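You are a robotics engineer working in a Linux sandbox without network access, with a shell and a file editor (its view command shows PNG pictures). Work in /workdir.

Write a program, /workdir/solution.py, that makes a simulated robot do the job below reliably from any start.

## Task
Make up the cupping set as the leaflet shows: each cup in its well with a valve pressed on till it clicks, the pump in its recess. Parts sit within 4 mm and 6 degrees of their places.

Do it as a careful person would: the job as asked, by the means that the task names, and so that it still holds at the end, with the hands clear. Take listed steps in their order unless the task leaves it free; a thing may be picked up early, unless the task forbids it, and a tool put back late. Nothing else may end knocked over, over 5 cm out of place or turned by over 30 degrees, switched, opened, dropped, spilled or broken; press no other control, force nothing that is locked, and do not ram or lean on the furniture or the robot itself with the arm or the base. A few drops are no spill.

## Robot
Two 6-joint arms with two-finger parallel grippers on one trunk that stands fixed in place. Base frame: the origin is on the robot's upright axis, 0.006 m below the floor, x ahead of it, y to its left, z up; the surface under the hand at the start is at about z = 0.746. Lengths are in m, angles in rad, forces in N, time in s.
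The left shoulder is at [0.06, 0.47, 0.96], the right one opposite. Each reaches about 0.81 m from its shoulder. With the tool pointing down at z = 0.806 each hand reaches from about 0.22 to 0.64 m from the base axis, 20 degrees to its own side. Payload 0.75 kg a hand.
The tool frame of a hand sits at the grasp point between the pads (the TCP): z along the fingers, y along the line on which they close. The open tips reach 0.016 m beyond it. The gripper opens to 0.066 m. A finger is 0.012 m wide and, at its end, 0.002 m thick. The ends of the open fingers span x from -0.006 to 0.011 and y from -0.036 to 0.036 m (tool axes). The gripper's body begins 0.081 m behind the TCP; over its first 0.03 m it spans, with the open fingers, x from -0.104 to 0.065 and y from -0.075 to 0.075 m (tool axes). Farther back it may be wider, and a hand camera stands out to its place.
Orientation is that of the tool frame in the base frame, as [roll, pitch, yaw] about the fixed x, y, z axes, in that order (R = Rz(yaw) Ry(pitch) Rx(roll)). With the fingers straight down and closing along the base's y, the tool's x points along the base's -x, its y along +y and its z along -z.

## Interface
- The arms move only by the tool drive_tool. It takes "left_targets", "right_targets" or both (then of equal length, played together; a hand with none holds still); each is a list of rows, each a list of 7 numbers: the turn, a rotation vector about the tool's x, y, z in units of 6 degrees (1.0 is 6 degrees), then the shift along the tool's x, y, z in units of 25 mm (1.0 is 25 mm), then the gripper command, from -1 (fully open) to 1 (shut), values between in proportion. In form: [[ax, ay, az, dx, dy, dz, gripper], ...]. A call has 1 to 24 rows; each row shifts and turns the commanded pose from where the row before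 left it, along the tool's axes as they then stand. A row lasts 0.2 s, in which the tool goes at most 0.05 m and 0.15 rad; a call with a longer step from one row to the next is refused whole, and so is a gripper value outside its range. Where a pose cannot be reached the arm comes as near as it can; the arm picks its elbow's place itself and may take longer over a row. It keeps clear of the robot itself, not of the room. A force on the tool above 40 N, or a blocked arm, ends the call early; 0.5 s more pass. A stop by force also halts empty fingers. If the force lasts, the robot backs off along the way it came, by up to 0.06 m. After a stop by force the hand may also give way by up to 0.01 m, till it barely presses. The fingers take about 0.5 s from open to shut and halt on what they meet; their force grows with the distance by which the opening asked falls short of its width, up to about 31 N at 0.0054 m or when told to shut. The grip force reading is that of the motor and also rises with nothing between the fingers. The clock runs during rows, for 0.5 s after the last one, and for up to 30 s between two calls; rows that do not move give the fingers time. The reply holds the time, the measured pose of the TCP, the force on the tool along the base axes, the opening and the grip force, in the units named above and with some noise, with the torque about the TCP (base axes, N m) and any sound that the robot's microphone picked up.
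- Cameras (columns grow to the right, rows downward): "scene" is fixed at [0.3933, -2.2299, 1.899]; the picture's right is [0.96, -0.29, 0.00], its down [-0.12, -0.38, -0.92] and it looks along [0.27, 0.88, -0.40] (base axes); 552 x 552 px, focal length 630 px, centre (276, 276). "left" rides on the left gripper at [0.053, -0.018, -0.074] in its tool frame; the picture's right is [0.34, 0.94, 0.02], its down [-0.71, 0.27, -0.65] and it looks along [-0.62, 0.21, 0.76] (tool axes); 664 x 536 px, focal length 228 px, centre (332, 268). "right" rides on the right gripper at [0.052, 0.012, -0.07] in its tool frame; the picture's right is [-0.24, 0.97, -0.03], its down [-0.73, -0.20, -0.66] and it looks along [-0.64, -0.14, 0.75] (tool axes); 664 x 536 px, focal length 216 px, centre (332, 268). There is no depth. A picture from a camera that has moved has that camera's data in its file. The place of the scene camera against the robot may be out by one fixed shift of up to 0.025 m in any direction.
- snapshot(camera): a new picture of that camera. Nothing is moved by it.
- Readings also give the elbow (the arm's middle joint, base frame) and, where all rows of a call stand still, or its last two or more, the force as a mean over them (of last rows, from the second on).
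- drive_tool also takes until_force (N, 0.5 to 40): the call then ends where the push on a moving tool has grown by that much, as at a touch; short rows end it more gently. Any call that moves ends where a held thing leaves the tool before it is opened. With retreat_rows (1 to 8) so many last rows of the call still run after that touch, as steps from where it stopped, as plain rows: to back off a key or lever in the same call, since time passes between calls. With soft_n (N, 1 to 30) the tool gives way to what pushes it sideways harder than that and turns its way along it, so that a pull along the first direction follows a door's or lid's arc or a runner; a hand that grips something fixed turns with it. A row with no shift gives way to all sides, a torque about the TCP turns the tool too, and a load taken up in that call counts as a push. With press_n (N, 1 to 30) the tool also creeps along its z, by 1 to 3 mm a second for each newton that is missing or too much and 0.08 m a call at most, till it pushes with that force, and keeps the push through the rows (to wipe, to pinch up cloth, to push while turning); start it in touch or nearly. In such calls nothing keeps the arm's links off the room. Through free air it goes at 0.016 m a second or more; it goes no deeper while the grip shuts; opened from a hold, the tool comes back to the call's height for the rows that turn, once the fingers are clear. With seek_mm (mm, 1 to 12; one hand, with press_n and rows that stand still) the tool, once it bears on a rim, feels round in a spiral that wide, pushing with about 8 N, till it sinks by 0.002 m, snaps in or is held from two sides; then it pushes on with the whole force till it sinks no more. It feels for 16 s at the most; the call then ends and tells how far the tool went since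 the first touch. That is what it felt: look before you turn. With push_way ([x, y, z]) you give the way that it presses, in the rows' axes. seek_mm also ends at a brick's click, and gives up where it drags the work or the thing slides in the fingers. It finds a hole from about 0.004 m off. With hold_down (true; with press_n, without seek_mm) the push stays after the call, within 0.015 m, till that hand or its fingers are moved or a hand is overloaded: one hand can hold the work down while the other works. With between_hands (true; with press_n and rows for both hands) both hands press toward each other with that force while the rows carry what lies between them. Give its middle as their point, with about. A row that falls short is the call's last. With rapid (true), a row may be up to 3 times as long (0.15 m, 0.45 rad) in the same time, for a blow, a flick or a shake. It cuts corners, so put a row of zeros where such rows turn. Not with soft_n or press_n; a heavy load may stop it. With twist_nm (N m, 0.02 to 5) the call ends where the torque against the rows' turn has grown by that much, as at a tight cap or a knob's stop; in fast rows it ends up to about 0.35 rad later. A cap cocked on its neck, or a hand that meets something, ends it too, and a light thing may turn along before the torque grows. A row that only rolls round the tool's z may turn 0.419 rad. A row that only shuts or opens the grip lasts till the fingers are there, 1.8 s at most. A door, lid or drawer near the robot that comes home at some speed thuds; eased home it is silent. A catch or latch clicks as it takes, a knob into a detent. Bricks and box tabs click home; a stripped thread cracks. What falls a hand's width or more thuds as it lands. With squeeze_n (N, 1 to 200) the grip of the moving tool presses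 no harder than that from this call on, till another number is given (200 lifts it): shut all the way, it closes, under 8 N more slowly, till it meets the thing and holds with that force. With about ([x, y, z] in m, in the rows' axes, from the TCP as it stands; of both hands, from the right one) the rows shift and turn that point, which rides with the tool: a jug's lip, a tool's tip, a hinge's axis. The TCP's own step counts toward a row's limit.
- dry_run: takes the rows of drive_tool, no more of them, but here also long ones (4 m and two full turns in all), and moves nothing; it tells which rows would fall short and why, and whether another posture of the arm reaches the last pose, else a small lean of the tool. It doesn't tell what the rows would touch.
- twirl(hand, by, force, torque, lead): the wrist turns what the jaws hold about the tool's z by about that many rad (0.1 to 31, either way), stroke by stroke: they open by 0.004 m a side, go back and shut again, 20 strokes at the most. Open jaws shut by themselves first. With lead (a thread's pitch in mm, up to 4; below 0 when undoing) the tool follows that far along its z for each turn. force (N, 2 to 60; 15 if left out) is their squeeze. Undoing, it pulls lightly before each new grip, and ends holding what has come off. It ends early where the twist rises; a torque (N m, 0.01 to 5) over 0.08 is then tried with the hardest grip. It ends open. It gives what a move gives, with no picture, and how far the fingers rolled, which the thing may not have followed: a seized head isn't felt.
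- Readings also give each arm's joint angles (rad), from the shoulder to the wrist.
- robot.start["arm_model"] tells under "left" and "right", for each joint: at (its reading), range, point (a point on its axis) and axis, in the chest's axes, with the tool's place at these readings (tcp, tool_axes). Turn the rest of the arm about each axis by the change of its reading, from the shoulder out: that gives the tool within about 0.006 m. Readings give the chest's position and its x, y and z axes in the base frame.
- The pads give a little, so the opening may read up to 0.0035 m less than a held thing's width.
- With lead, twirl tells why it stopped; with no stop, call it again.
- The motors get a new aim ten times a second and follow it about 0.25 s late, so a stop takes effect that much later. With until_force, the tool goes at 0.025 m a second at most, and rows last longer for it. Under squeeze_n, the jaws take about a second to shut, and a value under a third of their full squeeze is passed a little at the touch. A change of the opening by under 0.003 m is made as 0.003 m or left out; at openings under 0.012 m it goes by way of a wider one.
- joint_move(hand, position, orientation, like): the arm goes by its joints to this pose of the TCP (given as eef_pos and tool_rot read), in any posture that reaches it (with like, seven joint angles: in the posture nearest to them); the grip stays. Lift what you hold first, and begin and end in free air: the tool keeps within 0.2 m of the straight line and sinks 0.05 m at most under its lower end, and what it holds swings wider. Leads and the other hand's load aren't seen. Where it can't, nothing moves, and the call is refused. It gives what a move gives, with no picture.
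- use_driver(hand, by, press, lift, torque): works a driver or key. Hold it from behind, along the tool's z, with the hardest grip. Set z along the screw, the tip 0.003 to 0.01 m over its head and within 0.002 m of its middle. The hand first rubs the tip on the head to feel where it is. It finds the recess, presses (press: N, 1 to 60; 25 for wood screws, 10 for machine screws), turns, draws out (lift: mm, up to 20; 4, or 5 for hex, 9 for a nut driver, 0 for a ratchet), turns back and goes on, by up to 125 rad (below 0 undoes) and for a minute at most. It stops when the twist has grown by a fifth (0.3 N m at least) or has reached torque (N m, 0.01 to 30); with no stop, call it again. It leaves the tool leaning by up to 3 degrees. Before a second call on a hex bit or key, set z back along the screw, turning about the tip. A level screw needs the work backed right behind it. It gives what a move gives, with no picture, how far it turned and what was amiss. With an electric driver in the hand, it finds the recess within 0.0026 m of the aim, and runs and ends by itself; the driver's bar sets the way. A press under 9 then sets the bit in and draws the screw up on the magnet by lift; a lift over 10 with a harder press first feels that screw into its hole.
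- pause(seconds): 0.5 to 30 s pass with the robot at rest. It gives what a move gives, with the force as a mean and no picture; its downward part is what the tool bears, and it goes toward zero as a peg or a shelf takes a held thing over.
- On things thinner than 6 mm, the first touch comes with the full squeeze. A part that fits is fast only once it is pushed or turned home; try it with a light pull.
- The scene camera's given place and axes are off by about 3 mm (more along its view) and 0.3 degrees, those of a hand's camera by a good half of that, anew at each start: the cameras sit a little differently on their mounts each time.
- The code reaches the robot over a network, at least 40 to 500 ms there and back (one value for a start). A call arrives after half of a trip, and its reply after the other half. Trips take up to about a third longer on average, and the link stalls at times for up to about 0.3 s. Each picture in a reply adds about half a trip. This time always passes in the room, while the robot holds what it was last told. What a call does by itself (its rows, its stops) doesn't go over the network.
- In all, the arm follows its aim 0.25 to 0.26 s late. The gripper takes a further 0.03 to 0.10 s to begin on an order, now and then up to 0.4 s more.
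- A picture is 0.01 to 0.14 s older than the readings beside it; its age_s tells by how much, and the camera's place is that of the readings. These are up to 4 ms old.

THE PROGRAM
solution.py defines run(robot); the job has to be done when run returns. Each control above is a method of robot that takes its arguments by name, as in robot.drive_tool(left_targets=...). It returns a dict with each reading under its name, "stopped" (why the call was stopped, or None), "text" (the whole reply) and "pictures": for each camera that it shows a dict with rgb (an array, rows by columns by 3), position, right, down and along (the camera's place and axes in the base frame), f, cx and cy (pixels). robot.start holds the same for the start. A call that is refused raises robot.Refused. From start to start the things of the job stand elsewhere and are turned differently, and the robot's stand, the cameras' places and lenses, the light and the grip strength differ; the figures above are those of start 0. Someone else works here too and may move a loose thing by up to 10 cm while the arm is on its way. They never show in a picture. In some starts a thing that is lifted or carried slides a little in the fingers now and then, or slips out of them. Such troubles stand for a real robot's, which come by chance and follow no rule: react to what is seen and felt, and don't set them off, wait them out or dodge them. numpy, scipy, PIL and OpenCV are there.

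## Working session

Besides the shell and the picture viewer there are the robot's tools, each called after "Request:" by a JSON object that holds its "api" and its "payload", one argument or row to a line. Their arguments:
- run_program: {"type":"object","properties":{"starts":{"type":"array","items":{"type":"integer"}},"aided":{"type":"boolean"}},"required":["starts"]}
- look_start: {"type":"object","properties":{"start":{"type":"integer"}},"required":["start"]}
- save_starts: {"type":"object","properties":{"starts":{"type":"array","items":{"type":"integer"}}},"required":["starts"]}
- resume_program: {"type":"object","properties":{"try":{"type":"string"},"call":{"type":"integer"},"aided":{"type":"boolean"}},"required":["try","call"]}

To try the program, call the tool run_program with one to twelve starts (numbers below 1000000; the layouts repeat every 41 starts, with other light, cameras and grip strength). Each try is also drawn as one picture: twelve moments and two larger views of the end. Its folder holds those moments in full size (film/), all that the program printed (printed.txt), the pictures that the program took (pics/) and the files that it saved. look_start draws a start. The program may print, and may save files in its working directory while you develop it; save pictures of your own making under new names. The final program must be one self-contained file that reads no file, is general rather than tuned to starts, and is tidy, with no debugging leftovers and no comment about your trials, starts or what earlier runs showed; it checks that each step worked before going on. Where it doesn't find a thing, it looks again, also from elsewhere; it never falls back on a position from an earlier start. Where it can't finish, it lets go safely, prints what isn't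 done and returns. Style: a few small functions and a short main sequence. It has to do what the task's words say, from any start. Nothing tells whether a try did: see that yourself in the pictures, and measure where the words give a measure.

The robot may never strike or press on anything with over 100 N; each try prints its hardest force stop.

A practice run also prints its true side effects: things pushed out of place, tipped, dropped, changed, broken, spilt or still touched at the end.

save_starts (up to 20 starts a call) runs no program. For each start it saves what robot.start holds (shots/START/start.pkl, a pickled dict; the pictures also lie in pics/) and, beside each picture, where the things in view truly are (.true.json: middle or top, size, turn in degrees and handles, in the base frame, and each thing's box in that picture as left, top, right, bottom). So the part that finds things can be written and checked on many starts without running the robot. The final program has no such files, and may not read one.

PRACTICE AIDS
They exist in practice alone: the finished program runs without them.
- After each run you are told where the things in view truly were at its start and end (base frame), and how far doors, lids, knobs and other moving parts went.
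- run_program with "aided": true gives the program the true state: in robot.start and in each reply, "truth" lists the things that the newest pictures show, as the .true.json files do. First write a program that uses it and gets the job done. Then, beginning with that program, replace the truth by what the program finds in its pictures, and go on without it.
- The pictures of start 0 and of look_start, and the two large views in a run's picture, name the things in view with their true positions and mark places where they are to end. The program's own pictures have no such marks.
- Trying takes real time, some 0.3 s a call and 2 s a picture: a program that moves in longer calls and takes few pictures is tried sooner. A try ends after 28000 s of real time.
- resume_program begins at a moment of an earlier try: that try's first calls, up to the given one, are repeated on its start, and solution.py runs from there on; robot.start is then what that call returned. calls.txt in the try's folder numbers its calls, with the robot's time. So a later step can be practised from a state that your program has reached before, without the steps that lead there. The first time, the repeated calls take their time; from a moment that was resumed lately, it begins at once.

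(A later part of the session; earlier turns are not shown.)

```bash
cd /workdir; cat > lay.py <<'E'
import json,glob,pickle
def things(s):
    out={}
    for f in glob.glob(f'shots/{s}/pics/*.true.json'):
        for t in json.load(open(f))['things']:
            out[(t['name'],tuple(t['centre']))]=t
    return list(out.values())
if __name__=='__main__':
  for s in range(43):
    d=pickle.load(open(f'shots/{s}/start.pkl','rb'))
    print('==',s,d['left_eef_pos'],d['right_eef_pos'],'scene',d['pictures']['scene']['position'],d['pictures']['scene']['f'],d['pictures']['left']['f'],d['pictures']['right']['f'])
    print('  '+'; '.join(f"{t['name'].replace(' vacuum cup','').replace('red valve','v').replace('cupping ','')} {t['centre']} y{t['yaw']:.0f}"+(f" T{t['tilt']}" if t['tilt'] else '') for t in things(s)))
E
python3 lay.py
```

```text
== 0 [0.3499, 0.2285, 1.0253] [0.2737, -0.0958, 1.0789] scene [ 0.3933 -2.2299  1.899 ] 629.7 227.7 215.5
  holder [0.522, 0.124, 0.757] y-81; broad [0.513, 0.43, 0.787] y-23; large [0.41, 0.428, 0.787] y-81; medium [0.458, 0.524, 0.787] y158; small [0.487, 0.337, 0.787] y-116; slim [0.323, 0.453, 0.761] y-100 T91; hand pump [0.596, -0.209, 0.77] y-74; v [0.487, -0.103, 0.766] y99; v [0.493, -0.33, 0.754] y-179 T90; v [0.46, -0.246, 0.754] y152 T90; v [0.535, -0.276, 0.763] y171 T90; v [0.554, -0.362, 0.754] y134 T90; vacuum cup board [0.455, 0.433, 0.75] y-81; valve board [0.549, -0.19, 0.75] y-81
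== 1 [0.3353, 0.1129, 1.0142] [0.3582, -0.2157, 0.9745] scene [ 0.0286 -1.8514  1.3999] 533.3 231.6 217.8
  holder [0.482, -0.006, 0.742] y-84; broad [0.5, 0.246, 0.772] y147; large [0.397, 0.299, 0.772] y-87; medium [0.465, 0.311, 0.772] y123; small [0.401, 0.215, 0.772] y-87; slim [0.373, 0.384, 0.772] y54; hand pump [0.505, -0.318, 0.755] y95; v [0.49, -0.21, 0.748] y72 T90; v [0.351, -0.443, 0.739] y2 T90; v [0.41, -0.33, 0.748] y-33 T90; v [0.43, -0.367, 0.748] y-34 T90; v [0.466, -0.474, 0.739] y-46 T90; valve board [0.475, -0.32, 0.735] y-85; vacuum cup board [0.442, 0.3, 0.735] y-87
== 2 [0.3388, 0.2453, 1.0934] [0.3513, -0.0451, 1.0048] scene [-0.0532  1.5843  1.6436] 532.4 222.6 225.0
  holder [0.374, 0.158, 0.76] y-80; broad [0.333, 0.425, 0.79] y45; large [0.234, 0.44, 0.79] y-75; medium [0.269, 0.525, 0.79] y-150; small [0.331, 0.562, 0.79] y-70; slim [0.213, 0.525, 0.79] y-4; hand pump [0.474, -0.125, 0.773] y121; v [0.397, -0.286, 0.758] y62 T90; v [0.381, -0.164, 0.767] y89 T90; v [0.381, -0.202, 0.767] y80 T90; v [0.439, -0.199, 0.767] y-20 T90; v [0.526, -0.252, 0.758] y10 T90; valve board [0.439, -0.143, 0.754] y-72; vacuum cup board [0.278, 0.449, 0.754] y-75; set leaflet [0.649, 0.226, 0.882] y-95
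== 3 [0.3462, 0.0746, 1.0298] [0.3653, -0.2045, 1.0141] scene [ 0.0879 -2.553   1.3546] 590.6 247.3 234.3
  holder [0.552, -0.043, 0.745] y-98; broad [0.628, 0.268, 0.775] y-97; large [0.533, 0.28, 0.775] y-98; medium [0.652, 0.339, 0.775] y40; small [0.576, 0.171, 0.775] y-130; hand pump [0.54, -0.401, 0.758] y-162; v [0.454, -0.251, 0.754] y82; v [0.53, -0.215, 0.745] y75; v [0.436, -0.353, 0.754] y73; v [0.396, -0.409, 0.745] y-75 T74; v [0.439, -0.457, 0.752] y-96 T90; valve board [0.488, -0.352, 0.739] y-98; vacuum cup board [0.577, 0.271, 0.739] y-98
== 4 [0.3981, 0.1278, 0.9628] [0.3767, -0.1822, 1.0152] scene [-0.9167 -1.6597  1.7936] 647.3 215.7 212.4
  holder [0.488, -0.021, 0.758] y-100; broad [0.562, 0.279, 0.788] y-83; large [0.478, 0.303, 0.788] y-100; medium [0.574, 0.358, 0.788] y113; small [0.62, 0.379, 0.788] y-149; slim [0.51, 0.354, 0.788] y23; hand pump [0.475, -0.296, 0.771] y79; v [0.424, -0.212, 0.765] y138 T90; v [0.403, -0.476, 0.756] y-9 T90; v [0.416, -0.287, 0.765] y80 T90; v [0.325, -0.39, 0.765] y62 T90; v [0.449, -0.479, 0.758] y-98; vacuum cup board [0.522, 0.293, 0.752] y-100; valve board [0.406, -0.327, 0.752] y-97; set leaflet [0.776, -0.102, 0.88] y-109
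== 5 [0.3508, 0.0462, 0.9619] [0.408, -0.3558, 1.0475] scene [-0.1959  1.4637  1.6406] 758.3 255.2 238.5
  holder [0.425, -0.058, 0.757] y-101; broad [0.495, 0.201, 0.787] y-101; large [0.428, 0.267, 0.787] y-110; medium [0.472, 0.31, 0.787] y37; small [0.399, 0.188, 0.787] y-110; slim [0.425, 0.334, 0.787] y-111; hand pump [0.42, -0.382, 0.77] y95; v [0.408, -0.25, 0.754] y98 T90; v [0.337, -0.451, 0.763] y14 T90; v [0.292, -0.446, 0.763] y-26 T90; v [0.284, -0.393, 0.757] y108 T76; v [0.293, -0.518, 0.754] y-77 T90; valve board [0.372, -0.379, 0.751] y-102; vacuum cup board [0.47, 0.25, 0.751] y-110; set leaflet [0.694, -0.14, 0.879] y-91
== 6 [0.4079, 0.5667, 0.9396] [0.3761, -0.4134, 0.9901] scene [-0.7722 -2.7488  2.0339] 758.3 224.6 242.3
  holder [0.494, -0.194, 0.749] y-100; broad [0.486, 0.161, 0.779] y120; large [0.57, 0.085, 0.779] y-30; medium [0.587, 0.161, 0.779] y112; small [0.552, 0.028, 0.779] y-146; slim [0.483, 0.24, 0.779] y43; hand pump [0.433, -0.472, 0.762] y83; v [0.357, -0.388, 0.758] y85; v [0.353, -0.436, 0.758] y85; v [0.312, -0.465, 0.746] y-100 T88; v [0.335, -0.506, 0.758] y-38; v [0.403, -0.621, 0.746] y-9 T90; valve board [0.397, -0.487, 0.742] y-95; set leaflet [0.787, -0.356, 0.87] y-95
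== 7 [0.2762, 0.0879, 1.0563] [0.3093, -0.1722, 1.0657] scene [0.0795 1.3473 1.4603] 593.0 240.9 209.5
  holder [0.527, 0.001, 0.75] y-91; broad [0.554, 0.295, 0.78] y133; large [0.514, 0.367, 0.78] y70; medium [0.447, 0.37, 0.78] y48; small [0.563, 0.215, 0.78] y-8; slim [0.444, 0.424, 0.78] y108; hand pump [0.522, -0.329, 0.763] y77; v [0.4, -0.341, 0.747] y-88 T90; v [0.534, -0.443, 0.748] y10 T90; v [0.542, -0.209, 0.757] y14 T90; v [0.477, -0.374, 0.757] y145 T90; v [0.439, -0.403, 0.757] y-130 T90; valve board [0.497, -0.313, 0.744] y-90
== 8 [0.3539, -0.0018, 0.9786] [0.2946, -0.3498, 1.0117] scene [-0.1448 -1.1104  1.2391] 447.6 212.5 217.2
  holder [0.406, -0.156, 0.753] y-99; broad [0.463, 0.127, 0.783] y-90; large [0.389, 0.159, 0.783] y-94; medium [0.453, 0.221, 0.783] y117; small [0.382, 0.075, 0.783] y-94; slim [0.369, 0.248, 0.783] y94; hand pump [0.38, -0.474, 0.766] y85; v [0.307, -0.36, 0.762] y80; v [0.299, -0.407, 0.762] y80; v [0.265, -0.493, 0.759] y-82 T90; v [0.369, -0.601, 0.753] y-124 T136; v [0.272, -0.596, 0.751] y-106 T90; valve board [0.337, -0.463, 0.747] y-100; vacuum cup board [0.433, 0.153, 0.747] y-94; set leaflet [0.689, -0.241, 0.875] y-104
== 9 [0.3487, 0.0622, 0.9892] [0.3011, -0.1858, 1.0751] scene [-0.1089 -0.0033  1.49  ] 226.7 221.0 235.4
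  holder [0.412, -0.049, 0.746] y-84; broad [0.377, 0.248, 0.776] y14; large [0.304, 0.263, 0.776] y-83; medium [0.389, 0.336, 0.776] y-139; small [0.427, 0.168, 0.776] y115; slim [0.269, 0.352, 0.776] y-132; hand pump [0.438, -0.352, 0.759] y94; v [0.417, -0.241, 0.752] y125 T90; v [0.384, -0.453, 0.752] y170 T90; v [0.391, -0.363, 0.755] y-62; v [0.401, -0.395, 0.755] y106; v [0.454, -0.521, 0.743] y46 T90; vacuum cup board [0.349, 0.267, 0.739] y-83; valve board [0.422, -0.359, 0.739] y-83; set leaflet [0.701, -0.148, 0.868] y-72
== 10 [0.351, 0.0459, 1.0039] [0.354, -0.2233, 0.9832] scene [0.4042 1.2458 1.8061] 553.3 220.1 216.1
  holder [0.549, -0.066, 0.749] y-93; broad [0.589, 0.201, 0.779] y17; large [0.502, 0.254, 0.779] y-91; medium [0.599, 0.284, 0.779] y108; small [0.478, 0.354, 0.779] y170; slim [0.534, 0.331, 0.779] y-119; hand pump [0.541, -0.393, 0.762] y90; v [0.42, -0.467, 0.746] y-178 T90; v [0.468, -0.329, 0.758] y87; v [0.481, -0.435, 0.755] y-19 T90; v [0.541, -0.234, 0.746] y-85 T90; valve board [0.514, -0.379, 0.742] y-93; vacuum cup board [0.547, 0.251, 0.742] y-91
== 11 [0.3342, 0.1168, 0.9907] [0.3227, -0.1459, 1.0475] scene [-0.0146  1.7856  1.7377] 707.8 232.6 218.9
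  holder [0.461, 0.048, 0.753] y-89; broad [0.464, 0.296, 0.783] y-43; large [0.378, 0.356, 0.783] y-86; medium [0.456, 0.391, 0.783] y5; small [0.36, 0.468, 0.783] y-79; slim [0.372, 0.419, 0.783] y-113; hand pump [0.519, -0.252, 0.766] y-105; v [0.407, -0.183, 0.762] y95; v [0.468, -0.291, 0.759] y-6 T90; v [0.403, -0.389, 0.759] y-139 T90; v [0.423, -0.31, 0.759] y-138 T90; vacuum cup board [0.423, 0.358, 0.746] y-86; valve board [0.463, -0.274, 0.746] y-85
== 12 [0.3718, 0.1922, 1.0075] [0.3115, -0.1689, 1.0823] scene [ 0.3402 -1.347   1.5769] 402.9 251.2 257.6
  holder [0.506, 0.072, 0.759] y-89; broad [0.501, 0.363, 0.789] y-31; large [0.446, 0.42, 0.789] y-83; medium [0.507, 0.451, 0.789] y-156; small [0.522, 0.272, 0.789] y179; slim [0.423, 0.481, 0.789] y-33; hand pump [0.513, -0.244, 0.772] y-80; v [0.445, -0.144, 0.768] y92; v [0.446, -0.192, 0.768] y92; v [0.551, -0.346, 0.765] y54 T90; v [0.555, -0.123, 0.765] y-170 T90; v [0.502, -0.382, 0.756] y-84 T90; vacuum cup board [0.475, 0.386, 0.752] y-88; valve board [0.496, -0.238, 0.752] y-88
== 13 [0.3352, 0.1161, 1.0331] [0.3041, -0.1823, 1.0852] scene [ 0.046  -1.2532  1.2599] 432.4 257.0 219.2
  holder [0.52, 0.037, 0.758] y-80; broad [0.476, 0.296, 0.788] y9; large [0.397, 0.331, 0.788] y-80; medium [0.456, 0.424, 0.788] y-1; small [0.412, 0.248, 0.788] y-80; slim [0.474, 0.355, 0.788] y-72; hand pump [0.593, -0.283, 0.771] y-77; v [0.549, -0.434, 0.755] y-165 T90; v [0.596, -0.123, 0.755] y106 T90; v [0.516, -0.292, 0.764] y-28 T90; v [0.543, -0.356, 0.764] y30 T90; v [0.629, -0.418, 0.755] y-14 T90; vacuum cup board [0.442, 0.337, 0.751] y-80; valve board [0.566, -0.274, 0.751] y-81
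== 14 [0.3497, 0.2295, 0.9902] [0.2743, -0.0945, 1.0622] scene [ 0.5088 -1.7809  1.8024] 489.3 215.4 214.7
  holder [0.455, 0.12, 0.742] y-81; broad [0.413, 0.453, 0.773] y-65; large [0.324, 0.426, 0.773] y-85; medium [0.362, 0.51, 0.773] y26; small [0.427, 0.37, 0.773] y159; slim [0.298, 0.498, 0.773] y14; hand pump [0.488, -0.196, 0.755] y104; v [0.464, -0.071, 0.74] y19 T90; v [0.357, -0.307, 0.74] y65 T90; v [0.4, -0.24, 0.749] y97 T90; v [0.49, -0.401, 0.74] y-83 T90; v [0.426, -0.287, 0.749] y-124 T90; vacuum cup board [0.369, 0.428, 0.736] y-85; valve board [0.453, -0.205, 0.736] y-83
== 15 [0.4065, 0.2655, 1.0051] [0.274, -0.0951, 1.0621] scene [-0.217   1.0807  1.9742] 527.8 222.0 258.7
  holder [0.413, 0.117, 0.76] y-76; broad [0.393, 0.389, 0.79] y114; large [0.264, 0.389, 0.79] y-72; medium [0.308, 0.489, 0.79] y-166; small [0.29, 0.309, 0.79] y-72; slim [0.269, 0.45, 0.79] y16; hand pump [0.471, -0.206, 0.773] y103; v [0.395, -0.258, 0.766] y16 T90; v [0.408, -0.168, 0.769] y97; v [0.436, -0.261, 0.766] y-157 T90; vacuum cup board [0.307, 0.401, 0.753] y-72; set leaflet [0.738, 0.206, 0.882] y-81; valve board [0.461, -0.21, 0.753] y-83
== 16 [0.3528, 0.0323, 1.0096] [0.3773, -0.2724, 1.0256] scene [-0.7595 -1.525   2.2685] 648.8 221.3 251.7
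  holder [0.523, -0.038, 0.755] y-95; broad [0.605, 0.257, 0.785] y-31; large [0.554, 0.359, 0.785] y127; medium [0.494, 0.297, 0.785] y109; small [0.605, 0.395, 0.785] y45; slim [0.494, 0.38, 0.785] y14; hand pump [0.461, -0.395, 0.768] y-10; v [0.533, -0.349, 0.761] y20 T90; v [0.327, -0.438, 0.752] y25 T90; v [0.397, -0.346, 0.764] y-151; v [0.42, -0.441, 0.761] y-161 T90; v [0.509, -0.45, 0.761] y-39 T90; valve board [0.457, -0.349, 0.748] y-96; vacuum cup board [0.546, 0.304, 0.748] y-90
== 17 [0.3446, 0.0813, 1.0266] [0.3783, -0.1782, 0.9931] scene [ 0.047  -1.1151  1.5341] 482.6 218.7 248.6
  holder [0.54, 0.013, 0.758] y-82; broad [0.514, 0.284, 0.788] y132; large [0.415, 0.329, 0.788] y-81; medium [0.488, 0.425, 0.788] y122; small [0.427, 0.246, 0.788] y-81; slim [0.389, 0.413, 0.788] y16; hand pump [0.611, -0.265, 0.771] y119; v [0.505, -0.2, 0.767] y101; v [0.557, -0.381, 0.764] y76 T90; v [0.575, -0.413, 0.758] y178 T76; v [0.496, -0.369, 0.756] y179 T90; v [0.531, -0.32, 0.764] y-25 T90; valve board [0.57, -0.285, 0.752] y-79; vacuum cup board [0.459, 0.334, 0.752] y-81
== 18 [0.3404, 0.0985, 1.0144] [0.4241, -0.2367, 0.9778] scene [-0.2995 -1.0526  2.266 ] 542.5 258.7 215.6
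  holder [0.448, 0.02, 0.742] y-86; broad [0.345, 0.38, 0.772] y176; large [0.424, 0.303, 0.772] y74; medium [0.399, 0.434, 0.772] y56; small [0.359, 0.256, 0.772] y-83; slim [0.438, 0.385, 0.772] y86; hand pump [0.484, -0.299, 0.755] y84; v [0.42, -0.201, 0.751] y94; v [0.423, -0.249, 0.751] y94; v [0.386, -0.413, 0.739] y-176 T90; v [0.534, -0.472, 0.739] y-85 T90; v [0.432, -0.307, 0.748] y79 T90; valve board [0.474, -0.294, 0.735] y-86; vacuum cup board [0.394, 0.343, 0.735] y-83
== 19 [0.3421, 0.0929, 0.995] [0.2626, -0.124, 1.0715] scene [0.2484 1.9251 1.4643] 640.1 230.2 242.0
  holder [0.422, 0.01, 0.753] y-93; broad [0.478, 0.327, 0.783] y83; large [0.411, 0.347, 0.783] y178; medium [0.462, 0.435, 0.783] y-88; small [0.492, 0.258, 0.783] y-79; slim [0.381, 0.413, 0.783] y154; hand pump [0.401, -0.304, 0.766] y79; v [0.332, -0.213, 0.762] y88; v [0.42, -0.173, 0.75] y62 T90; v [0.344, -0.336, 0.759] y6 T90; v [0.388, -0.476, 0.75] y68 T90; v [0.3, -0.365, 0.759] y-136 T90; vacuum cup board [0.436, 0.34, 0.746] y-97; valve board [0.377, -0.311, 0.746] y-92
== 20 [0.2846, 0.0588, 1.0445] [0.4309, -0.2627, 0.9967] scene [-1.0484  0.8326  1.3361] 717.0 239.6 256.5
  holder [0.384, 0.02, 0.756] y-76; broad [0.359, 0.291, 0.786] y80; large [0.307, 0.359, 0.786] y7; medium [0.241, 0.394, 0.786] y-122; small [0.264, 0.23, 0.786] y-76; slim [0.202, 0.393, 0.786] y45; hand pump [0.487, -0.308, 0.769] y98; v [0.38, -0.226, 0.765] y106; v [0.368, -0.453, 0.754] y-11 T90; v [0.447, -0.404, 0.763] y-132 T90; v [0.457, -0.185, 0.763] y108 T90; v [0.408, -0.357, 0.763] y-33 T90; valve board [0.452, -0.305, 0.75] y-74; vacuum cup board [0.287, 0.32, 0.75] y-76; set leaflet [0.634, 0.097, 0.878] y-57
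== 21 [0.1885, 0.4701, 0.9148] [0.1855, -0.47, 0.9111] scene [ 0.9665 -2.1839  1.8263] 642.1 256.1 219.6
  holder [0.429, 0.39, 0.746] y-55; broad [0.296, 0.598, 0.776] y36; large [0.199, 0.606, 0.776] y-50; medium [0.216, 0.694, 0.776] y-73; small [0.252, 0.542, 0.776] y-49; slim [0.151, 0.682, 0.776] y150; hand pump [0.603, 0.119, 0.759] y-58; vacuum cup board [0.232, 0.633, 0.74] y-49
== 22 [0.3498, 0.0538, 0.9906] [0.4026, -0.2783, 1.0409] scene [-0.2823  1.2385  2.2088] 690.8 216.1 221.6
  holder [0.388, -0.009, 0.744] y-94; broad [0.445, 0.278, 0.774] y-12; large [0.335, 0.303, 0.774] y-93; medium [0.457, 0.382, 0.774] y-32; small [0.331, 0.219, 0.774] y-93; slim [0.319, 0.392, 0.774] y-148; hand pump [0.399, -0.307, 0.757] y-93; v [0.35, -0.436, 0.75] y88 T90; v [0.288, -0.303, 0.753] y90; v [0.274, -0.337, 0.753] y-45; v [0.275, -0.396, 0.75] y30 T90; v [0.312, -0.42, 0.75] y-115 T90; valve board [0.336, -0.351, 0.737] y-90; set leaflet [0.641, -0.081, 0.865] y-93; vacuum cup board [0.38, 0.299, 0.737] y-93
== 23 [0.3228, 0.1463, 1.062] [0.395, -0.4706, 1.0362] scene [-0.7081  1.27    1.8293] 663.4 228.7 261.8
  holder [0.371, 0.081, 0.745] y-77; broad [0.319, 0.396, 0.775] y124; large [0.231, 0.356, 0.775] y-76; medium [0.283, 0.468, 0.775] y57; small [0.251, 0.274, 0.775] y-76; slim [0.192, 0.433, 0.775] y-167; hand pump [0.511, -0.362, 0.758] y83 T9; v [0.393, -0.308, 0.752] y-20 T90; v [0.389, -0.09, 0.743] y73 T90; v [0.339, -0.301, 0.743] y-151 T90; v [0.35, -0.363, 0.743] y126 T90; v [0.47, -0.209, 0.752] y-35 T90; valve board [0.422, -0.247, 0.739] y-78; vacuum cup board [0.275, 0.365, 0.739] y-76; set leaflet [0.68, 0.178, 0.867] y-77
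== 24 [0.3537, -0.0031, 0.9562] [0.3664, -0.3364, 1.083] scene [-0.0592  1.6437  1.3238] 670.3 260.1 230.2
  holder [0.393, -0.114, 0.752] y-96; broad [0.446, 0.152, 0.783] y105; large [0.362, 0.197, 0.783] y-84; medium [0.452, 0.276, 0.783] y-37; small [0.371, 0.114, 0.783] y-84; slim [0.33, 0.259, 0.783] y29; hand pump [0.366, -0.395, 0.765] y69; v [0.301, -0.304, 0.761] y85; v [0.296, -0.352, 0.761] y85; v [0.315, -0.415, 0.759] y35 T90; v [0.242, -0.467, 0.75] y-127 T90; v [0.341, -0.575, 0.75] y14 T90; vacuum cup board [0.407, 0.2, 0.746] y-84; valve board [0.339, -0.404, 0.746] y-95; set leaflet [0.642, -0.226, 0.874] y-98
== 25 [0.2877, 0.0395, 1.0496] [0.4062, -0.3982, 1.006] scene [-0.1778 -1.0609  1.8062] 466.3 238.7 227.6
  holder [0.545, -0.088, 0.744] y-102; broad [0.656, 0.19, 0.774] y68; large [0.553, 0.239, 0.774] y-106; medium [0.629, 0.285, 0.774] y62; small [0.529, 0.158, 0.774] y-106; slim [0.572, 0.327, 0.774] y59; hand pump [0.507, -0.508, 0.757] y-130 T9; v [0.526, -0.35, 0.75] y-84 T90; v [0.545, -0.313, 0.75] y-45 T90; v [0.433, -0.374, 0.753] y73; v [0.412, -0.464, 0.75] y-64 T90; v [0.41, -0.506, 0.741] y-99 T90; valve board [0.479, -0.388, 0.737] y-107
== 26 [0.3482, 0.0648, 0.9762] [0.3144, -0.1627, 1.0631] scene [-0.5408  1.3713  1.6259] 758.3 254.4 218.5
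  holder [0.471, -0.003, 0.748] y-89; broad [0.503, 0.282, 0.778] y66; large [0.386, 0.319, 0.778] y-81; medium [0.422, 0.379, 0.778] y33; small [0.4, 0.236, 0.778] y-81; slim [0.361, 0.395, 0.778] y-83; hand pump [0.504, -0.316, 0.761] y111; v [0.396, -0.317, 0.755] y17 T90; v [0.434, -0.411, 0.755] y-104 T90; v [0.379, -0.441, 0.746] y146 T90; v [0.385, -0.257, 0.746] y-93 T90; v [0.453, -0.348, 0.755] y-2 T90; vacuum cup board [0.431, 0.324, 0.742] y-81; valve board [0.467, -0.319, 0.742] y-94; set leaflet [0.717, -0.062, 0.87] y-77
== 27 [0.2797, 0.0763, 1.052] [0.3455, -0.2354, 1.0559] scene [-0.0066  1.4674  1.5874] 566.4 254.6 252.6
  holder [0.432, -0.003, 0.743] y-82; broad [0.431, 0.255, 0.773] y-103; large [0.316, 0.316, 0.773] y-82; medium [0.207, 0.382, 0.753] y73 T91; small [0.328, 0.233, 0.773] y-82; slim [0.299, 0.385, 0.773] y148; hand pump [0.494, -0.308, 0.756] y-74; v [0.4, -0.378, 0.749] y155 T90; v [0.403, -0.262, 0.752] y99; v [0.397, -0.322, 0.749] y37 T90; v [0.482, -0.417, 0.749] y-123 T90; v [0.436, -0.459, 0.74] y-62 T90; valve board [0.458, -0.302, 0.736] y-81; vacuum cup board [0.36, 0.32, 0.736] y-82
== 28 [0.2687, 0.1104, 1.0648] [0.4334, -0.2653, 0.972] scene [ 0.1496 -1.6493  1.7917] 529.8 220.1 220.7
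  holder [0.457, 0.007, 0.742] y-78; broad [0.419, 0.302, 0.772] y-136; large [0.344, 0.311, 0.772] y-68; medium [0.393, 0.396, 0.772] y158; small [0.376, 0.233, 0.772] y-68; slim [0.306, 0.367, 0.772] y67; hand pump [0.6, -0.255, 0.749] y112 T16; v [0.443, -0.218, 0.751] y103; v [0.505, -0.423, 0.749] y-18 T90; v [0.474, -0.321, 0.751] y-81; v [0.515, -0.329, 0.749] y-58 T90; v [0.377, -0.359, 0.739] y53 T90; valve board [0.512, -0.301, 0.736] y-77; vacuum cup board [0.386, 0.326, 0.736] y-68
== 29 [0.4023, 0.2727, 0.9781] [0.3484, -0.0627, 0.9943] scene [ 0.3894 -0.7386  1.6632] 330.2 231.4 216.6
  holder [0.528, 0.178, 0.749] y-77; broad [0.513, 0.446, 0.779] y-26; large [0.415, 0.466, 0.779] y-81; medium [0.473, 0.531, 0.779] y-71; small [0.428, 0.383, 0.779] y-81; slim [0.375, 0.557, 0.779] y-45; hand pump [0.629, -0.215, 0.762] y159; v [0.609, -0.062, 0.756] y-27 T90; v [0.534, -0.006, 0.749] y98; v [0.517, -0.19, 0.756] y-169 T90; v [0.593, -0.232, 0.756] y-60 T90; v [0.581, -0.09, 0.756] y-21 T90; vacuum cup board [0.46, 0.471, 0.743] y-81; valve board [0.573, -0.141, 0.743] y-74
== 30 [0.3183, 0.1559, 1.0223] [0.3335, -0.1182, 0.9899] scene [-0.4635  1.1704  2.0696] 695.3 224.2 215.6
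  holder [0.543, 0.112, 0.742] y-80; broad [0.507, 0.412, 0.772] y-26; large [0.436, 0.425, 0.772] y138; medium [0.476, 0.509, 0.772] y-90; small [0.516, 0.316, 0.772] y49; slim [0.398, 0.494, 0.772] y115; hand pump [0.61, -0.168, 0.755] y107; v [0.503, -0.126, 0.751] y99; v [0.51, -0.173, 0.751] y99; v [0.518, -0.236, 0.748] y64 T90; v [0.572, -0.281, 0.748] y-12 T90; v [0.578, -0.333, 0.748] y-87 T90; valve board [0.565, -0.213, 0.735] y-81; vacuum cup board [0.462, 0.408, 0.735] y-81
== 31 [0.3291, 0.1318, 0.9928] [0.324, -0.1433, 1.0131] scene [0.0601 0.9903 1.3273] 444.8 237.0 213.7
  holder [0.456, 0.021, 0.756] y-84; broad [0.427, 0.319, 0.786] y-124; large [0.351, 0.341, 0.786] y-81; medium [0.426, 0.441, 0.786] y-136; small [0.433, 0.237, 0.786] y21; slim [0.318, 0.394, 0.786] y-155; hand pump [0.518, -0.347, 0.769] y-162; v [0.413, -0.204, 0.765] y96; v [0.411, -0.348, 0.762] y87 T90; v [0.473, -0.189, 0.762] y-134 T90; v [0.426, -0.31, 0.762] y-92 T90; vacuum cup board [0.396, 0.346, 0.749] y-81; valve board [0.471, -0.294, 0.749] y-84; set leaflet [0.711, 0.068, 0.878] y-86
== 32 [0.2782, 0.0827, 1.0805] [0.262, -0.1246, 1.0747] scene [ 0.1047 -0.9157  1.2832] 381.5 223.0 233.6
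  holder [0.522, 0.036, 0.751] y-90; broad [0.558, 0.306, 0.781] y-164; large [0.467, 0.371, 0.781] y-97; medium [0.526, 0.378, 0.781] y-19; small [0.457, 0.288, 0.781] y-97; slim [0.452, 0.437, 0.781] y17; hand pump [0.551, -0.31, 0.764] y98; v [0.479, -0.183, 0.76] y85; v [0.448, -0.317, 0.757] y7 T90; v [0.46, -0.38, 0.757] y-74 T90; v [0.497, -0.322, 0.757] y-157 T90; v [0.496, -0.395, 0.757] y-93 T90; valve board [0.517, -0.283, 0.744] y-95
== 33 [0.3828, 0.1691, 0.9889] [0.3573, -0.2171, 1.0543] scene [-0.6684  1.9106  1.8575] 758.3 246.6 246.9
  holder [0.45, 0.014, 0.759] y-86; broad [0.457, 0.325, 0.789] y156; large [0.347, 0.343, 0.789] y-91; medium [0.456, 0.4, 0.789] y32; small [0.422, 0.223, 0.789] y55; slim [0.347, 0.419, 0.789] y132; hand pump [0.521, -0.252, 0.77] y180 T6; v [0.325, -0.389, 0.756] y119 T90; v [0.437, -0.199, 0.765] y24 T90; v [0.387, -0.287, 0.768] y19; v [0.372, -0.329, 0.765] y29 T90; v [0.456, -0.347, 0.765] y-173 T90; vacuum cup board [0.392, 0.341, 0.752] y-91; valve board [0.426, -0.288, 0.752] y-87; set leaflet [0.725, 0.051, 0.881] y-84
== 34 [0.4263, 0.2511, 1.0082] [0.318, -0.1569, 1.0593] scene [-1.0417  1.5996  1.8254] 758.3 243.2 261.5
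  holder [0.405, 0.079, 0.754] y-85; broad [0.394, 0.357, 0.784] y-73; large [0.31, 0.396, 0.784] y-85; medium [0.388, 0.475, 0.784] y8; small [0.317, 0.313, 0.784] y-85; slim [0.298, 0.474, 0.784] y60; hand pump [0.413, -0.262, 0.767] y88; v [0.366, -0.133, 0.763] y87; v [0.34, -0.232, 0.76] y165 T90; v [0.359, -0.307, 0.76] y-108 T90; v [0.444, -0.348, 0.76] y121 T90; v [0.361, -0.363, 0.751] y-100 T90; vacuum cup board [0.355, 0.398, 0.747] y-85; valve board [0.409, -0.232, 0.747] y-93; set leaflet [0.701, 0.131, 0.875] y-77
== 35 [0.3471, 0.073, 1.031] [0.3536, -0.2736, 1.0124] scene [0.1287 1.1819 1.2583] 552.8 242.2 249.5
  holder [0.57, -0.071, 0.751] y-103; broad [0.68, 0.191, 0.781] y117; large [0.582, 0.256, 0.781] y-95; medium [0.66, 0.298, 0.781] y52; small [0.562, 0.395, 0.772] y-14; slim [0.601, 0.326, 0.781] y134; hand pump [0.523, -0.506, 0.764] y72 T9; v [0.497, -0.335, 0.757] y-48 T90; v [0.352, -0.409, 0.748] y126 T90; v [0.427, -0.453, 0.757] y-38 T90; v [0.339, -0.381, 0.748] y162 T90; v [0.386, -0.491, 0.748] y-88 T90; valve board [0.479, -0.369, 0.745] y-102; vacuum cup board [0.627, 0.25, 0.745] y-95
== 36 [0.3515, 0.0374, 0.9692] [0.4083, -0.373, 1.0412] scene [-0.407  -2.4012  1.5381] 637.5 254.3 231.4
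  holder [0.465, -0.08, 0.745] y-104; broad [0.48, 0.285, 0.775] y-102; large [0.536, 0.164, 0.775] y-104; medium [0.582, 0.251, 0.775] y124; small [0.475, 0.164, 0.775] y-105; slim [0.531, 0.309, 0.775] y-121; hand pump [0.38, -0.517, 0.757] y-69 T5; v [0.394, -0.36, 0.751] y-97 T90; v [0.313, -0.256, 0.743] y75 T90; v [0.453, -0.31, 0.751] y-53 T90; v [0.33, -0.383, 0.751] y-69 T90; v [0.307, -0.441, 0.754] y22; valve board [0.371, -0.374, 0.739] y-104; vacuum cup board [0.54, 0.231, 0.739] y-105
== 37 [0.3426, 0.0916, 1.041] [0.3627, -0.2073, 0.9867] scene [0.2479 1.0978 1.375 ] 450.4 232.6 255.1
  holder [0.443, 0.062, 0.755] y-94; broad [0.508, 0.316, 0.785] y148; large [0.416, 0.38, 0.785] y-92; medium [0.515, 0.392, 0.785] y-22; small [0.413, 0.296, 0.785] y-92; slim [0.439, 0.449, 0.785] y139; hand pump [0.415, -0.257, 0.768] y-95; v [0.42, -0.373, 0.761] y-162 T90; v [0.451, -0.11, 0.752] y101 T90; v [0.361, -0.382, 0.752] y-94 T90; v [0.343, -0.27, 0.761] y66 T90; v [0.35, -0.328, 0.761] y-154 T90; valve board [0.385, -0.254, 0.748] y-95; vacuum cup board [0.461, 0.377, 0.748] y-92; set leaflet [0.732, -0.004, 0.876] y-101
== 38 [0.3301, 0.1283, 1.0117] [0.3264, -0.1369, 1.0252] scene [ 0.0892 -1.8883  2.2843] 639.9 231.0 226.8
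  holder [0.508, 0.101, 0.742] y-75; broad [0.46, 0.352, 0.772] y-132; large [0.352, 0.384, 0.772] y-73; medium [0.418, 0.444, 0.772] y-177; small [0.376, 0.304, 0.772] y-73; slim [0.294, 0.451, 0.772] y11; hand pump [0.598, -0.176, 0.755] y-97; v [0.485, -0.16, 0.751] y100; v [0.494, -0.207, 0.751] y100; v [0.527, -0.345, 0.749] y137 T90; v [0.614, -0.338, 0.749] y-37 T90; v [0.573, -0.325, 0.749] y92 T90; valve board [0.55, -0.245, 0.736] y-80; vacuum cup board [0.395, 0.395, 0.736] y-73
== 39 [0.4011, 0.1172, 0.9606] [0.2609, -0.1261, 1.0754] scene [-0.0957 -0.9902  1.2732] 389.4 218.3 258.3
  holder [0.456, 0.001, 0.756] y-98; broad [0.568, 0.273, 0.783] y-129 T15; large [0.478, 0.377, 0.786] y-138; medium [0.537, 0.377, 0.786] y163; small [0.494, 0.214, 0.786] y135; slim [0.416, 0.422, 0.786] y-168; hand pump [0.448, -0.268, 0.769] y-115; v [0.337, -0.205, 0.765] y80; v [0.322, -0.316, 0.763] y-146 T90; v [0.261, -0.385, 0.756] y-137; v [0.415, -0.417, 0.763] y74 T90; v [0.32, -0.47, 0.753] y-162 T90; vacuum cup board [0.474, 0.313, 0.75] y-100; valve board [0.368, -0.308, 0.75] y-100; set leaflet [0.793, -0.025, 0.878] y-97
== 40 [0.2903, 0.0023, 1.0436] [0.3491, -0.3995, 1.067] scene [-0.596  -1.2404  2.0144] 523.2 243.5 223.5
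  holder [0.419, -0.179, 0.745] y-103; broad [0.502, 0.059, 0.775] y55; large [0.419, 0.16, 0.775] y-105; medium [0.524, 0.179, 0.775] y45; small [0.427, 0.266, 0.775] y29; slim [0.407, 0.214, 0.775] y44; hand pump [0.332, -0.484, 0.758] y77; v [0.284, -0.373, 0.754] y79; v [0.275, -0.42, 0.754] y79; v [0.377, -0.373, 0.752] y107 T90; v [0.267, -0.571, 0.752] y-3 T90; v [0.436, -0.476, 0.743] y51 T90; valve board [0.313, -0.477, 0.739] y-101; vacuum cup board [0.462, 0.146, 0.739] y-105
== 41 [0.3616, 0.2096, 0.9988] [0.3374, -0.1069, 0.9897] scene [-0.6836  1.3139  1.4944] 680.3 239.1 219.6
  holder [0.522, 0.124, 0.758] y-81; broad [0.513, 0.43, 0.788] y-23; large [0.41, 0.428, 0.788] y-81; medium [0.458, 0.524, 0.788] y158; small [0.487, 0.337, 0.788] y-116; slim [0.323, 0.453, 0.763] y-100 T91; hand pump [0.596, -0.209, 0.771] y-74; v [0.487, -0.103, 0.767] y99; v [0.493, -0.33, 0.756] y-179 T90; v [0.46, -0.246, 0.755] y152 T90; v [0.535, -0.276, 0.765] y171 T90; v [0.554, -0.362, 0.755] y134 T90; valve board [0.549, -0.19, 0.752] y-81; vacuum cup board [0.455, 0.433, 0.752] y-81
== 42 [0.3422, 0.0886, 0.9981] [0.375, -0.185, 0.9926] scene [-0.0342 -1.4356  2.1547] 536.8 237.1 239.2
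  holder [0.482, -0.006, 0.742] y-84; broad [0.5, 0.246, 0.772] y147; large [0.397, 0.299, 0.772] y-87; medium [0.465, 0.311, 0.772] y123; small [0.401, 0.215, 0.772] y-87; slim [0.373, 0.384, 0.772] y54; hand pump [0.505, -0.318, 0.755] y95; v [0.49, -0.21, 0.749] y72 T90; v [0.351, -0.443, 0.739] y2 T90; v [0.41, -0.33, 0.749] y-33 T90; v [0.43, -0.367, 0.749] y-34 T90; v [0.466, -0.474, 0.739] y-46 T90; valve board [0.475, -0.32, 0.736] y-85; vacuum cup board [0.442, 0.3, 0.736] y-87
```

```bash
cd /workdir; python3 -c "
from PIL import Image
im=Image.open('shots/0/pics/000_left.png').crop((140,310,360,500)).rotate(180).resize((1100,950),Image.LANCZOS); im.save('/tmp/a.png')
ims=[Image.open(f'shots/{s}/pics/000_{c}.png').rotate(180) for s in (3,21) for c in ('left','right')]
W=Image.new('RGB',(664*2,536*2))
for i,m in enumerate(ims): W.paste(m,((i%2)*664,(i//2)*536))
W.save('/tmp/b.png')
"
```

```text
(no output)
```

View /tmp/a.png

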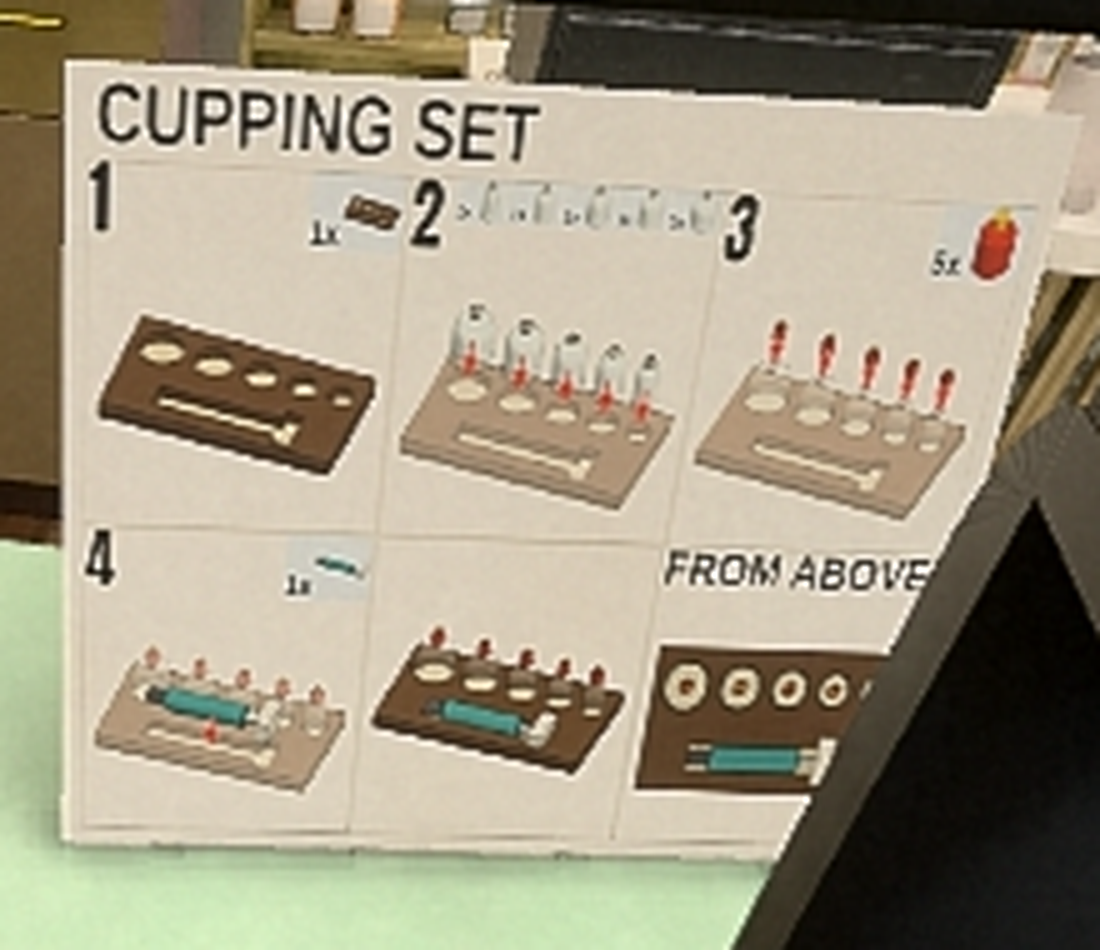

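View /tmp/b.png

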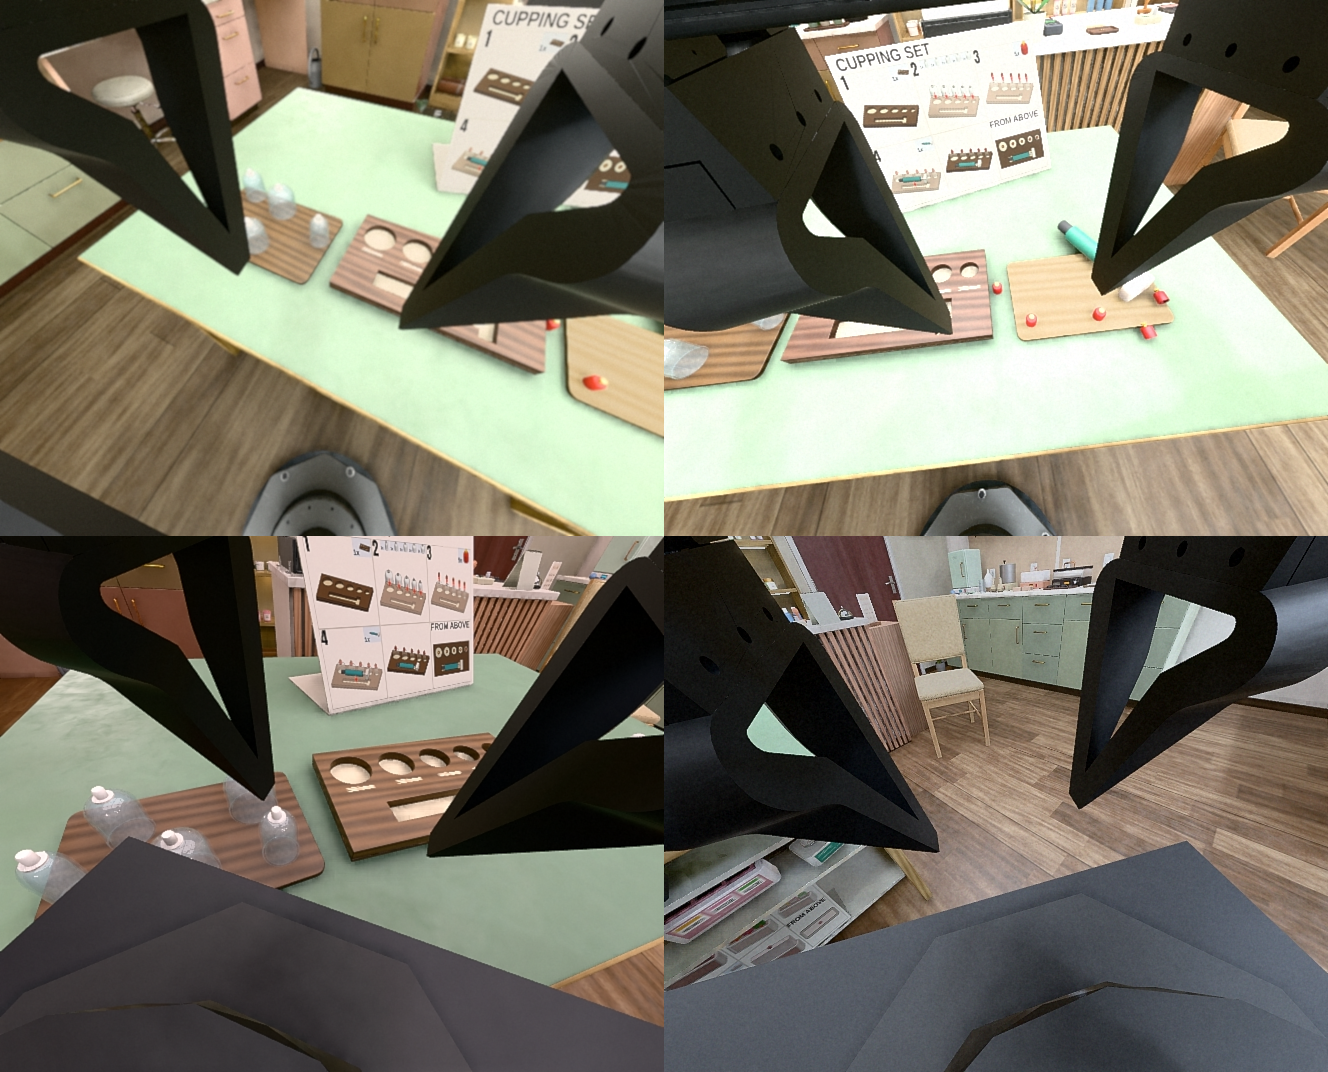

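```bash
cd /workdir; cat > a1.py <<'E'
import json,pickle,numpy as np
from scipy.spatial.transform import Rotation as Ro
np.set_printoptions(precision=3,suppress=True,linewidth=200)
for s in range(0,43,2):
    d=pickle.load(open(f'shots/{s}/start.pkl','rb'))
    for h in ('left','right'):
        p=d['pictures'][h]; R=Ro.from_euler('xyz',d[h+'_tool_rot']).as_matrix(); t=np.array(d[h+'_eef_pos'])
        C=np.c_[p['right'],p['down'],p['along']]
        e=[]
        for th in json.load(open(f'shots/{s}/pics/000_{h}.true.json'))['things']:
            if 'box' in th and ('valve'==th['name'][-5:] or 'cup'==th['name'][-3:]):
                c=C.T@(np.array(th['centre'])-p['position']); uv=c[:2]/c[2]*p['f']+[p['cx'],p['cy']]
                b=th['box']; e.append(np.array([(b[0]+b[2])/2,(b[1]+b[3])/2])-uv)
        print(s,h[0],R.T@(p['position']-t),R.T@p['along'],R.T@p['right'],p['f'],p['rgb'].shape,'err px',np.median(e,0).round(1) if e else None)
E
python3 a1.py
```

```text
0 l [ 0.053 -0.018 -0.075] [-0.617  0.206  0.76 ] [0.338 0.941 0.019] 227.7 (536, 664, 3) err px [7.4 6.7]
0 r [ 0.052  0.012 -0.071] [-0.643 -0.137  0.753] [-0.237  0.971 -0.026] 215.5 (536, 664, 3) err px [ 9.  -2.1]
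2 l [ 0.05  -0.016 -0.073] [-0.517  0.115  0.848] [ 0.189  0.982 -0.018] 222.6 (536, 664, 3) err px [-1.2  9.7]
2 r [ 0.052  0.019 -0.075] [-0.512 -0.159  0.844] [-0.221  0.974  0.049] 225.0 (536, 664, 3) err px [-3.1  4. ]
4 l [ 0.044 -0.012 -0.071] [-0.543  0.197  0.816] [ 0.247  0.967 -0.068] 215.7 (536, 664, 3) err px [-4.1 -4. ]
4 r [ 0.053  0.014 -0.073] [-0.576 -0.172  0.799] [-0.327  0.944 -0.033] 212.4 (536, 664, 3) err px [-16.7   1.9]
6 l [ 0.052 -0.016 -0.074] [-0.605  0.137  0.784] [ 0.169  0.985 -0.042] 224.6 (536, 664, 3) err px [28.6 -1.5]
6 r [ 0.047  0.009 -0.074] [-0.526 -0.174  0.833] [-0.339  0.941 -0.017] 242.3 (536, 664, 3) err px [-4.  -9.5]
8 l [ 0.05  -0.007 -0.072] [-0.607  0.188  0.772] [ 0.243  0.969 -0.044] 212.5 (536, 664, 3) err px [1.2 6.2]
8 r [ 0.047  0.012 -0.074] [-0.588 -0.182  0.788] [-0.2    0.977  0.077] 217.2 (536, 664, 3) err px [-6.7 -3.8]
10 l [ 0.047 -0.009 -0.07 ] [-0.525  0.202  0.827] [ 0.233  0.968 -0.089] 220.1 (536, 664, 3) err px [ -0.9 -10.9]
10 r [ 0.054  0.019 -0.075] [-0.574 -0.107  0.812] [-0.211  0.977 -0.02 ] 216.1 (536, 664, 3) err px [-33.7   4.6]
12 l [ 0.046 -0.009 -0.073] [-0.582  0.215  0.784] [ 0.32   0.947 -0.022] 251.2 (536, 664, 3) err px [-1.2 -2.6]
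12 r [ 0.05   0.011 -0.071] [-0.609 -0.163  0.776] [-0.271  0.962 -0.01 ] 257.6 (536, 664, 3) err px [-5.3 18.8]
14 l [ 0.054 -0.011 -0.072] [-0.544  0.118  0.831] [0.259 0.965 0.032] 215.4 (536, 664, 3) err px [ -1.7 -17.1]
14 r [ 0.051  0.017 -0.073] [-0.519 -0.19   0.833] [-0.294  0.955  0.035] 214.7 (536, 664, 3) err px [-1.7  8.1]
16 l [ 0.045 -0.015 -0.073] [-0.544  0.086  0.834] [0.209 0.977 0.036] 221.3 (536, 664, 3) err px [17.7 24.7]
16 r [ 0.048  0.012 -0.072] [-0.559 -0.144  0.816] [-0.308  0.951 -0.043] 251.7 (536, 664, 3) err px [ 3.7 -3.2]
18 l [ 0.053 -0.017 -0.075] [-0.532  0.073  0.844] [0.281 0.955 0.095] 258.7 (536, 664, 3) err px [0.3 1. ]
18 r [ 0.045  0.016 -0.07 ] [-0.528 -0.127  0.839] [-0.325  0.943 -0.062] 215.6 (536, 664, 3) err px [-11.3   5.5]
20 l [ 0.048 -0.006 -0.073] [-0.611  0.231  0.757] [ 0.255  0.963 -0.088] 239.6 (536, 664, 3) err px [-8.4 -5.8]
20 r [ 0.057  0.01  -0.075] [-0.616 -0.127  0.777] [-0.311  0.946 -0.093] 256.5 (536, 664, 3) err px [2.4 6. ]
22 l [ 0.053 -0.008 -0.07 ] [-0.644  0.138  0.752] [0.259 0.965 0.045] 216.1 (536, 664, 3) err px [ 14.5 -37.3]
22 r [ 0.051  0.014 -0.073] [-0.648 -0.124  0.751] [-0.161  0.987  0.024] 221.6 (536, 664, 3) err px [-2.2 20.5]
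24 l [ 0.056 -0.011 -0.075] [-0.594  0.087  0.8  ] [0.243 0.967 0.074] 260.1 (536, 664, 3) err px [  7.6 -11. ]
24 r [ 0.047  0.01  -0.075] [-0.596 -0.174  0.784] [-0.204  0.977  0.062] 230.2 (536, 664, 3) err px [-4.6 16.7]
26 l [ 0.046 -0.01  -0.072] [-0.545  0.091  0.834] [0.174 0.985 0.006] 254.4 (536, 664, 3) err px [-4.8 -6.6]
26 r [ 0.047  0.013 -0.07 ] [-0.503 -0.204  0.84 ] [-0.261  0.962  0.077] 218.5 (536, 664, 3) err px [-1.5  2.2]
28 l [ 0.051 -0.007 -0.072] [-0.569  0.204  0.796] [ 0.319  0.948 -0.015] 220.1 (536, 664, 3) err px [-11.3   7.2]
28 r [ 0.049  0.013 -0.073] [-0.563 -0.09   0.822] [-0.206  0.978 -0.034] 220.7 (536, 664, 3) err px [ 1.3 -3.8]
30 l [ 0.05  -0.016 -0.075] [-0.584  0.123  0.802] [0.232 0.973 0.02 ] 224.2 (536, 664, 3) err px [-1.5 -5.2]
30 r [ 0.048  0.018 -0.075] [-0.58  -0.12   0.806] [-0.286  0.956 -0.063] 215.6 (536, 664, 3) err px [-4.6 -9.8]
32 l [ 0.05  -0.007 -0.071] [-0.549  0.103  0.829] [0.195 0.981 0.007] 223.0 (536, 664, 3) err px [ 3.  -8.5]
32 r [ 0.051  0.008 -0.073] [-0.617 -0.233  0.751] [-0.3    0.953  0.049] 233.6 (536, 664, 3) err px [-18.1   4.2]
34 l [ 0.052 -0.01  -0.072] [-0.617  0.12   0.778] [0.269 0.961 0.064] 243.2 (536, 664, 3) err px [-7.8 -4.4]
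34 r [ 0.047  0.011 -0.071] [-0.56  -0.196  0.805] [-0.35   0.937 -0.015] 261.5 (536, 664, 3) err px [-10.    0.2]
36 l [ 0.05  -0.018 -0.07 ] [-0.59   0.167  0.789] [ 0.209  0.977 -0.05 ] 254.3 (536, 664, 3) err px [ -8.  -10.7]
36 r [ 0.051  0.013 -0.075] [-0.627 -0.117  0.77 ] [-0.297  0.95  -0.098] 231.4 (536, 664, 3) err px [ 1.4 10.2]
38 l [ 0.045 -0.009 -0.07 ] [-0.565  0.194  0.802] [ 0.263  0.963 -0.047] 231.0 (536, 664, 3) err px [ 8.4 -1.7]
38 r [ 0.05   0.015 -0.075] [-0.531 -0.101  0.841] [-0.238  0.971 -0.033] 226.8 (536, 664, 3) err px [-1.6  7.2]
40 l [ 0.043 -0.016 -0.071] [-0.615  0.137  0.776] [ 0.167  0.985 -0.042] 243.5 (536, 664, 3) err px [ -7.5 -12.1]
40 r [ 0.052  0.012 -0.074] [-0.596 -0.138  0.791] [-0.177  0.984  0.039] 223.5 (536, 664, 3) err px [  4.5 -10.8]
42 l [ 0.052 -0.012 -0.071] [-0.558  0.13   0.82 ] [0.237 0.971 0.008] 237.1 (536, 664, 3) err px [-16.2   0. ]
42 r [ 0.043  0.015 -0.072] [-0.558 -0.204  0.804] [-0.327  0.945  0.013] 239.2 (536, 664, 3) err px [0.7 0.9]
```

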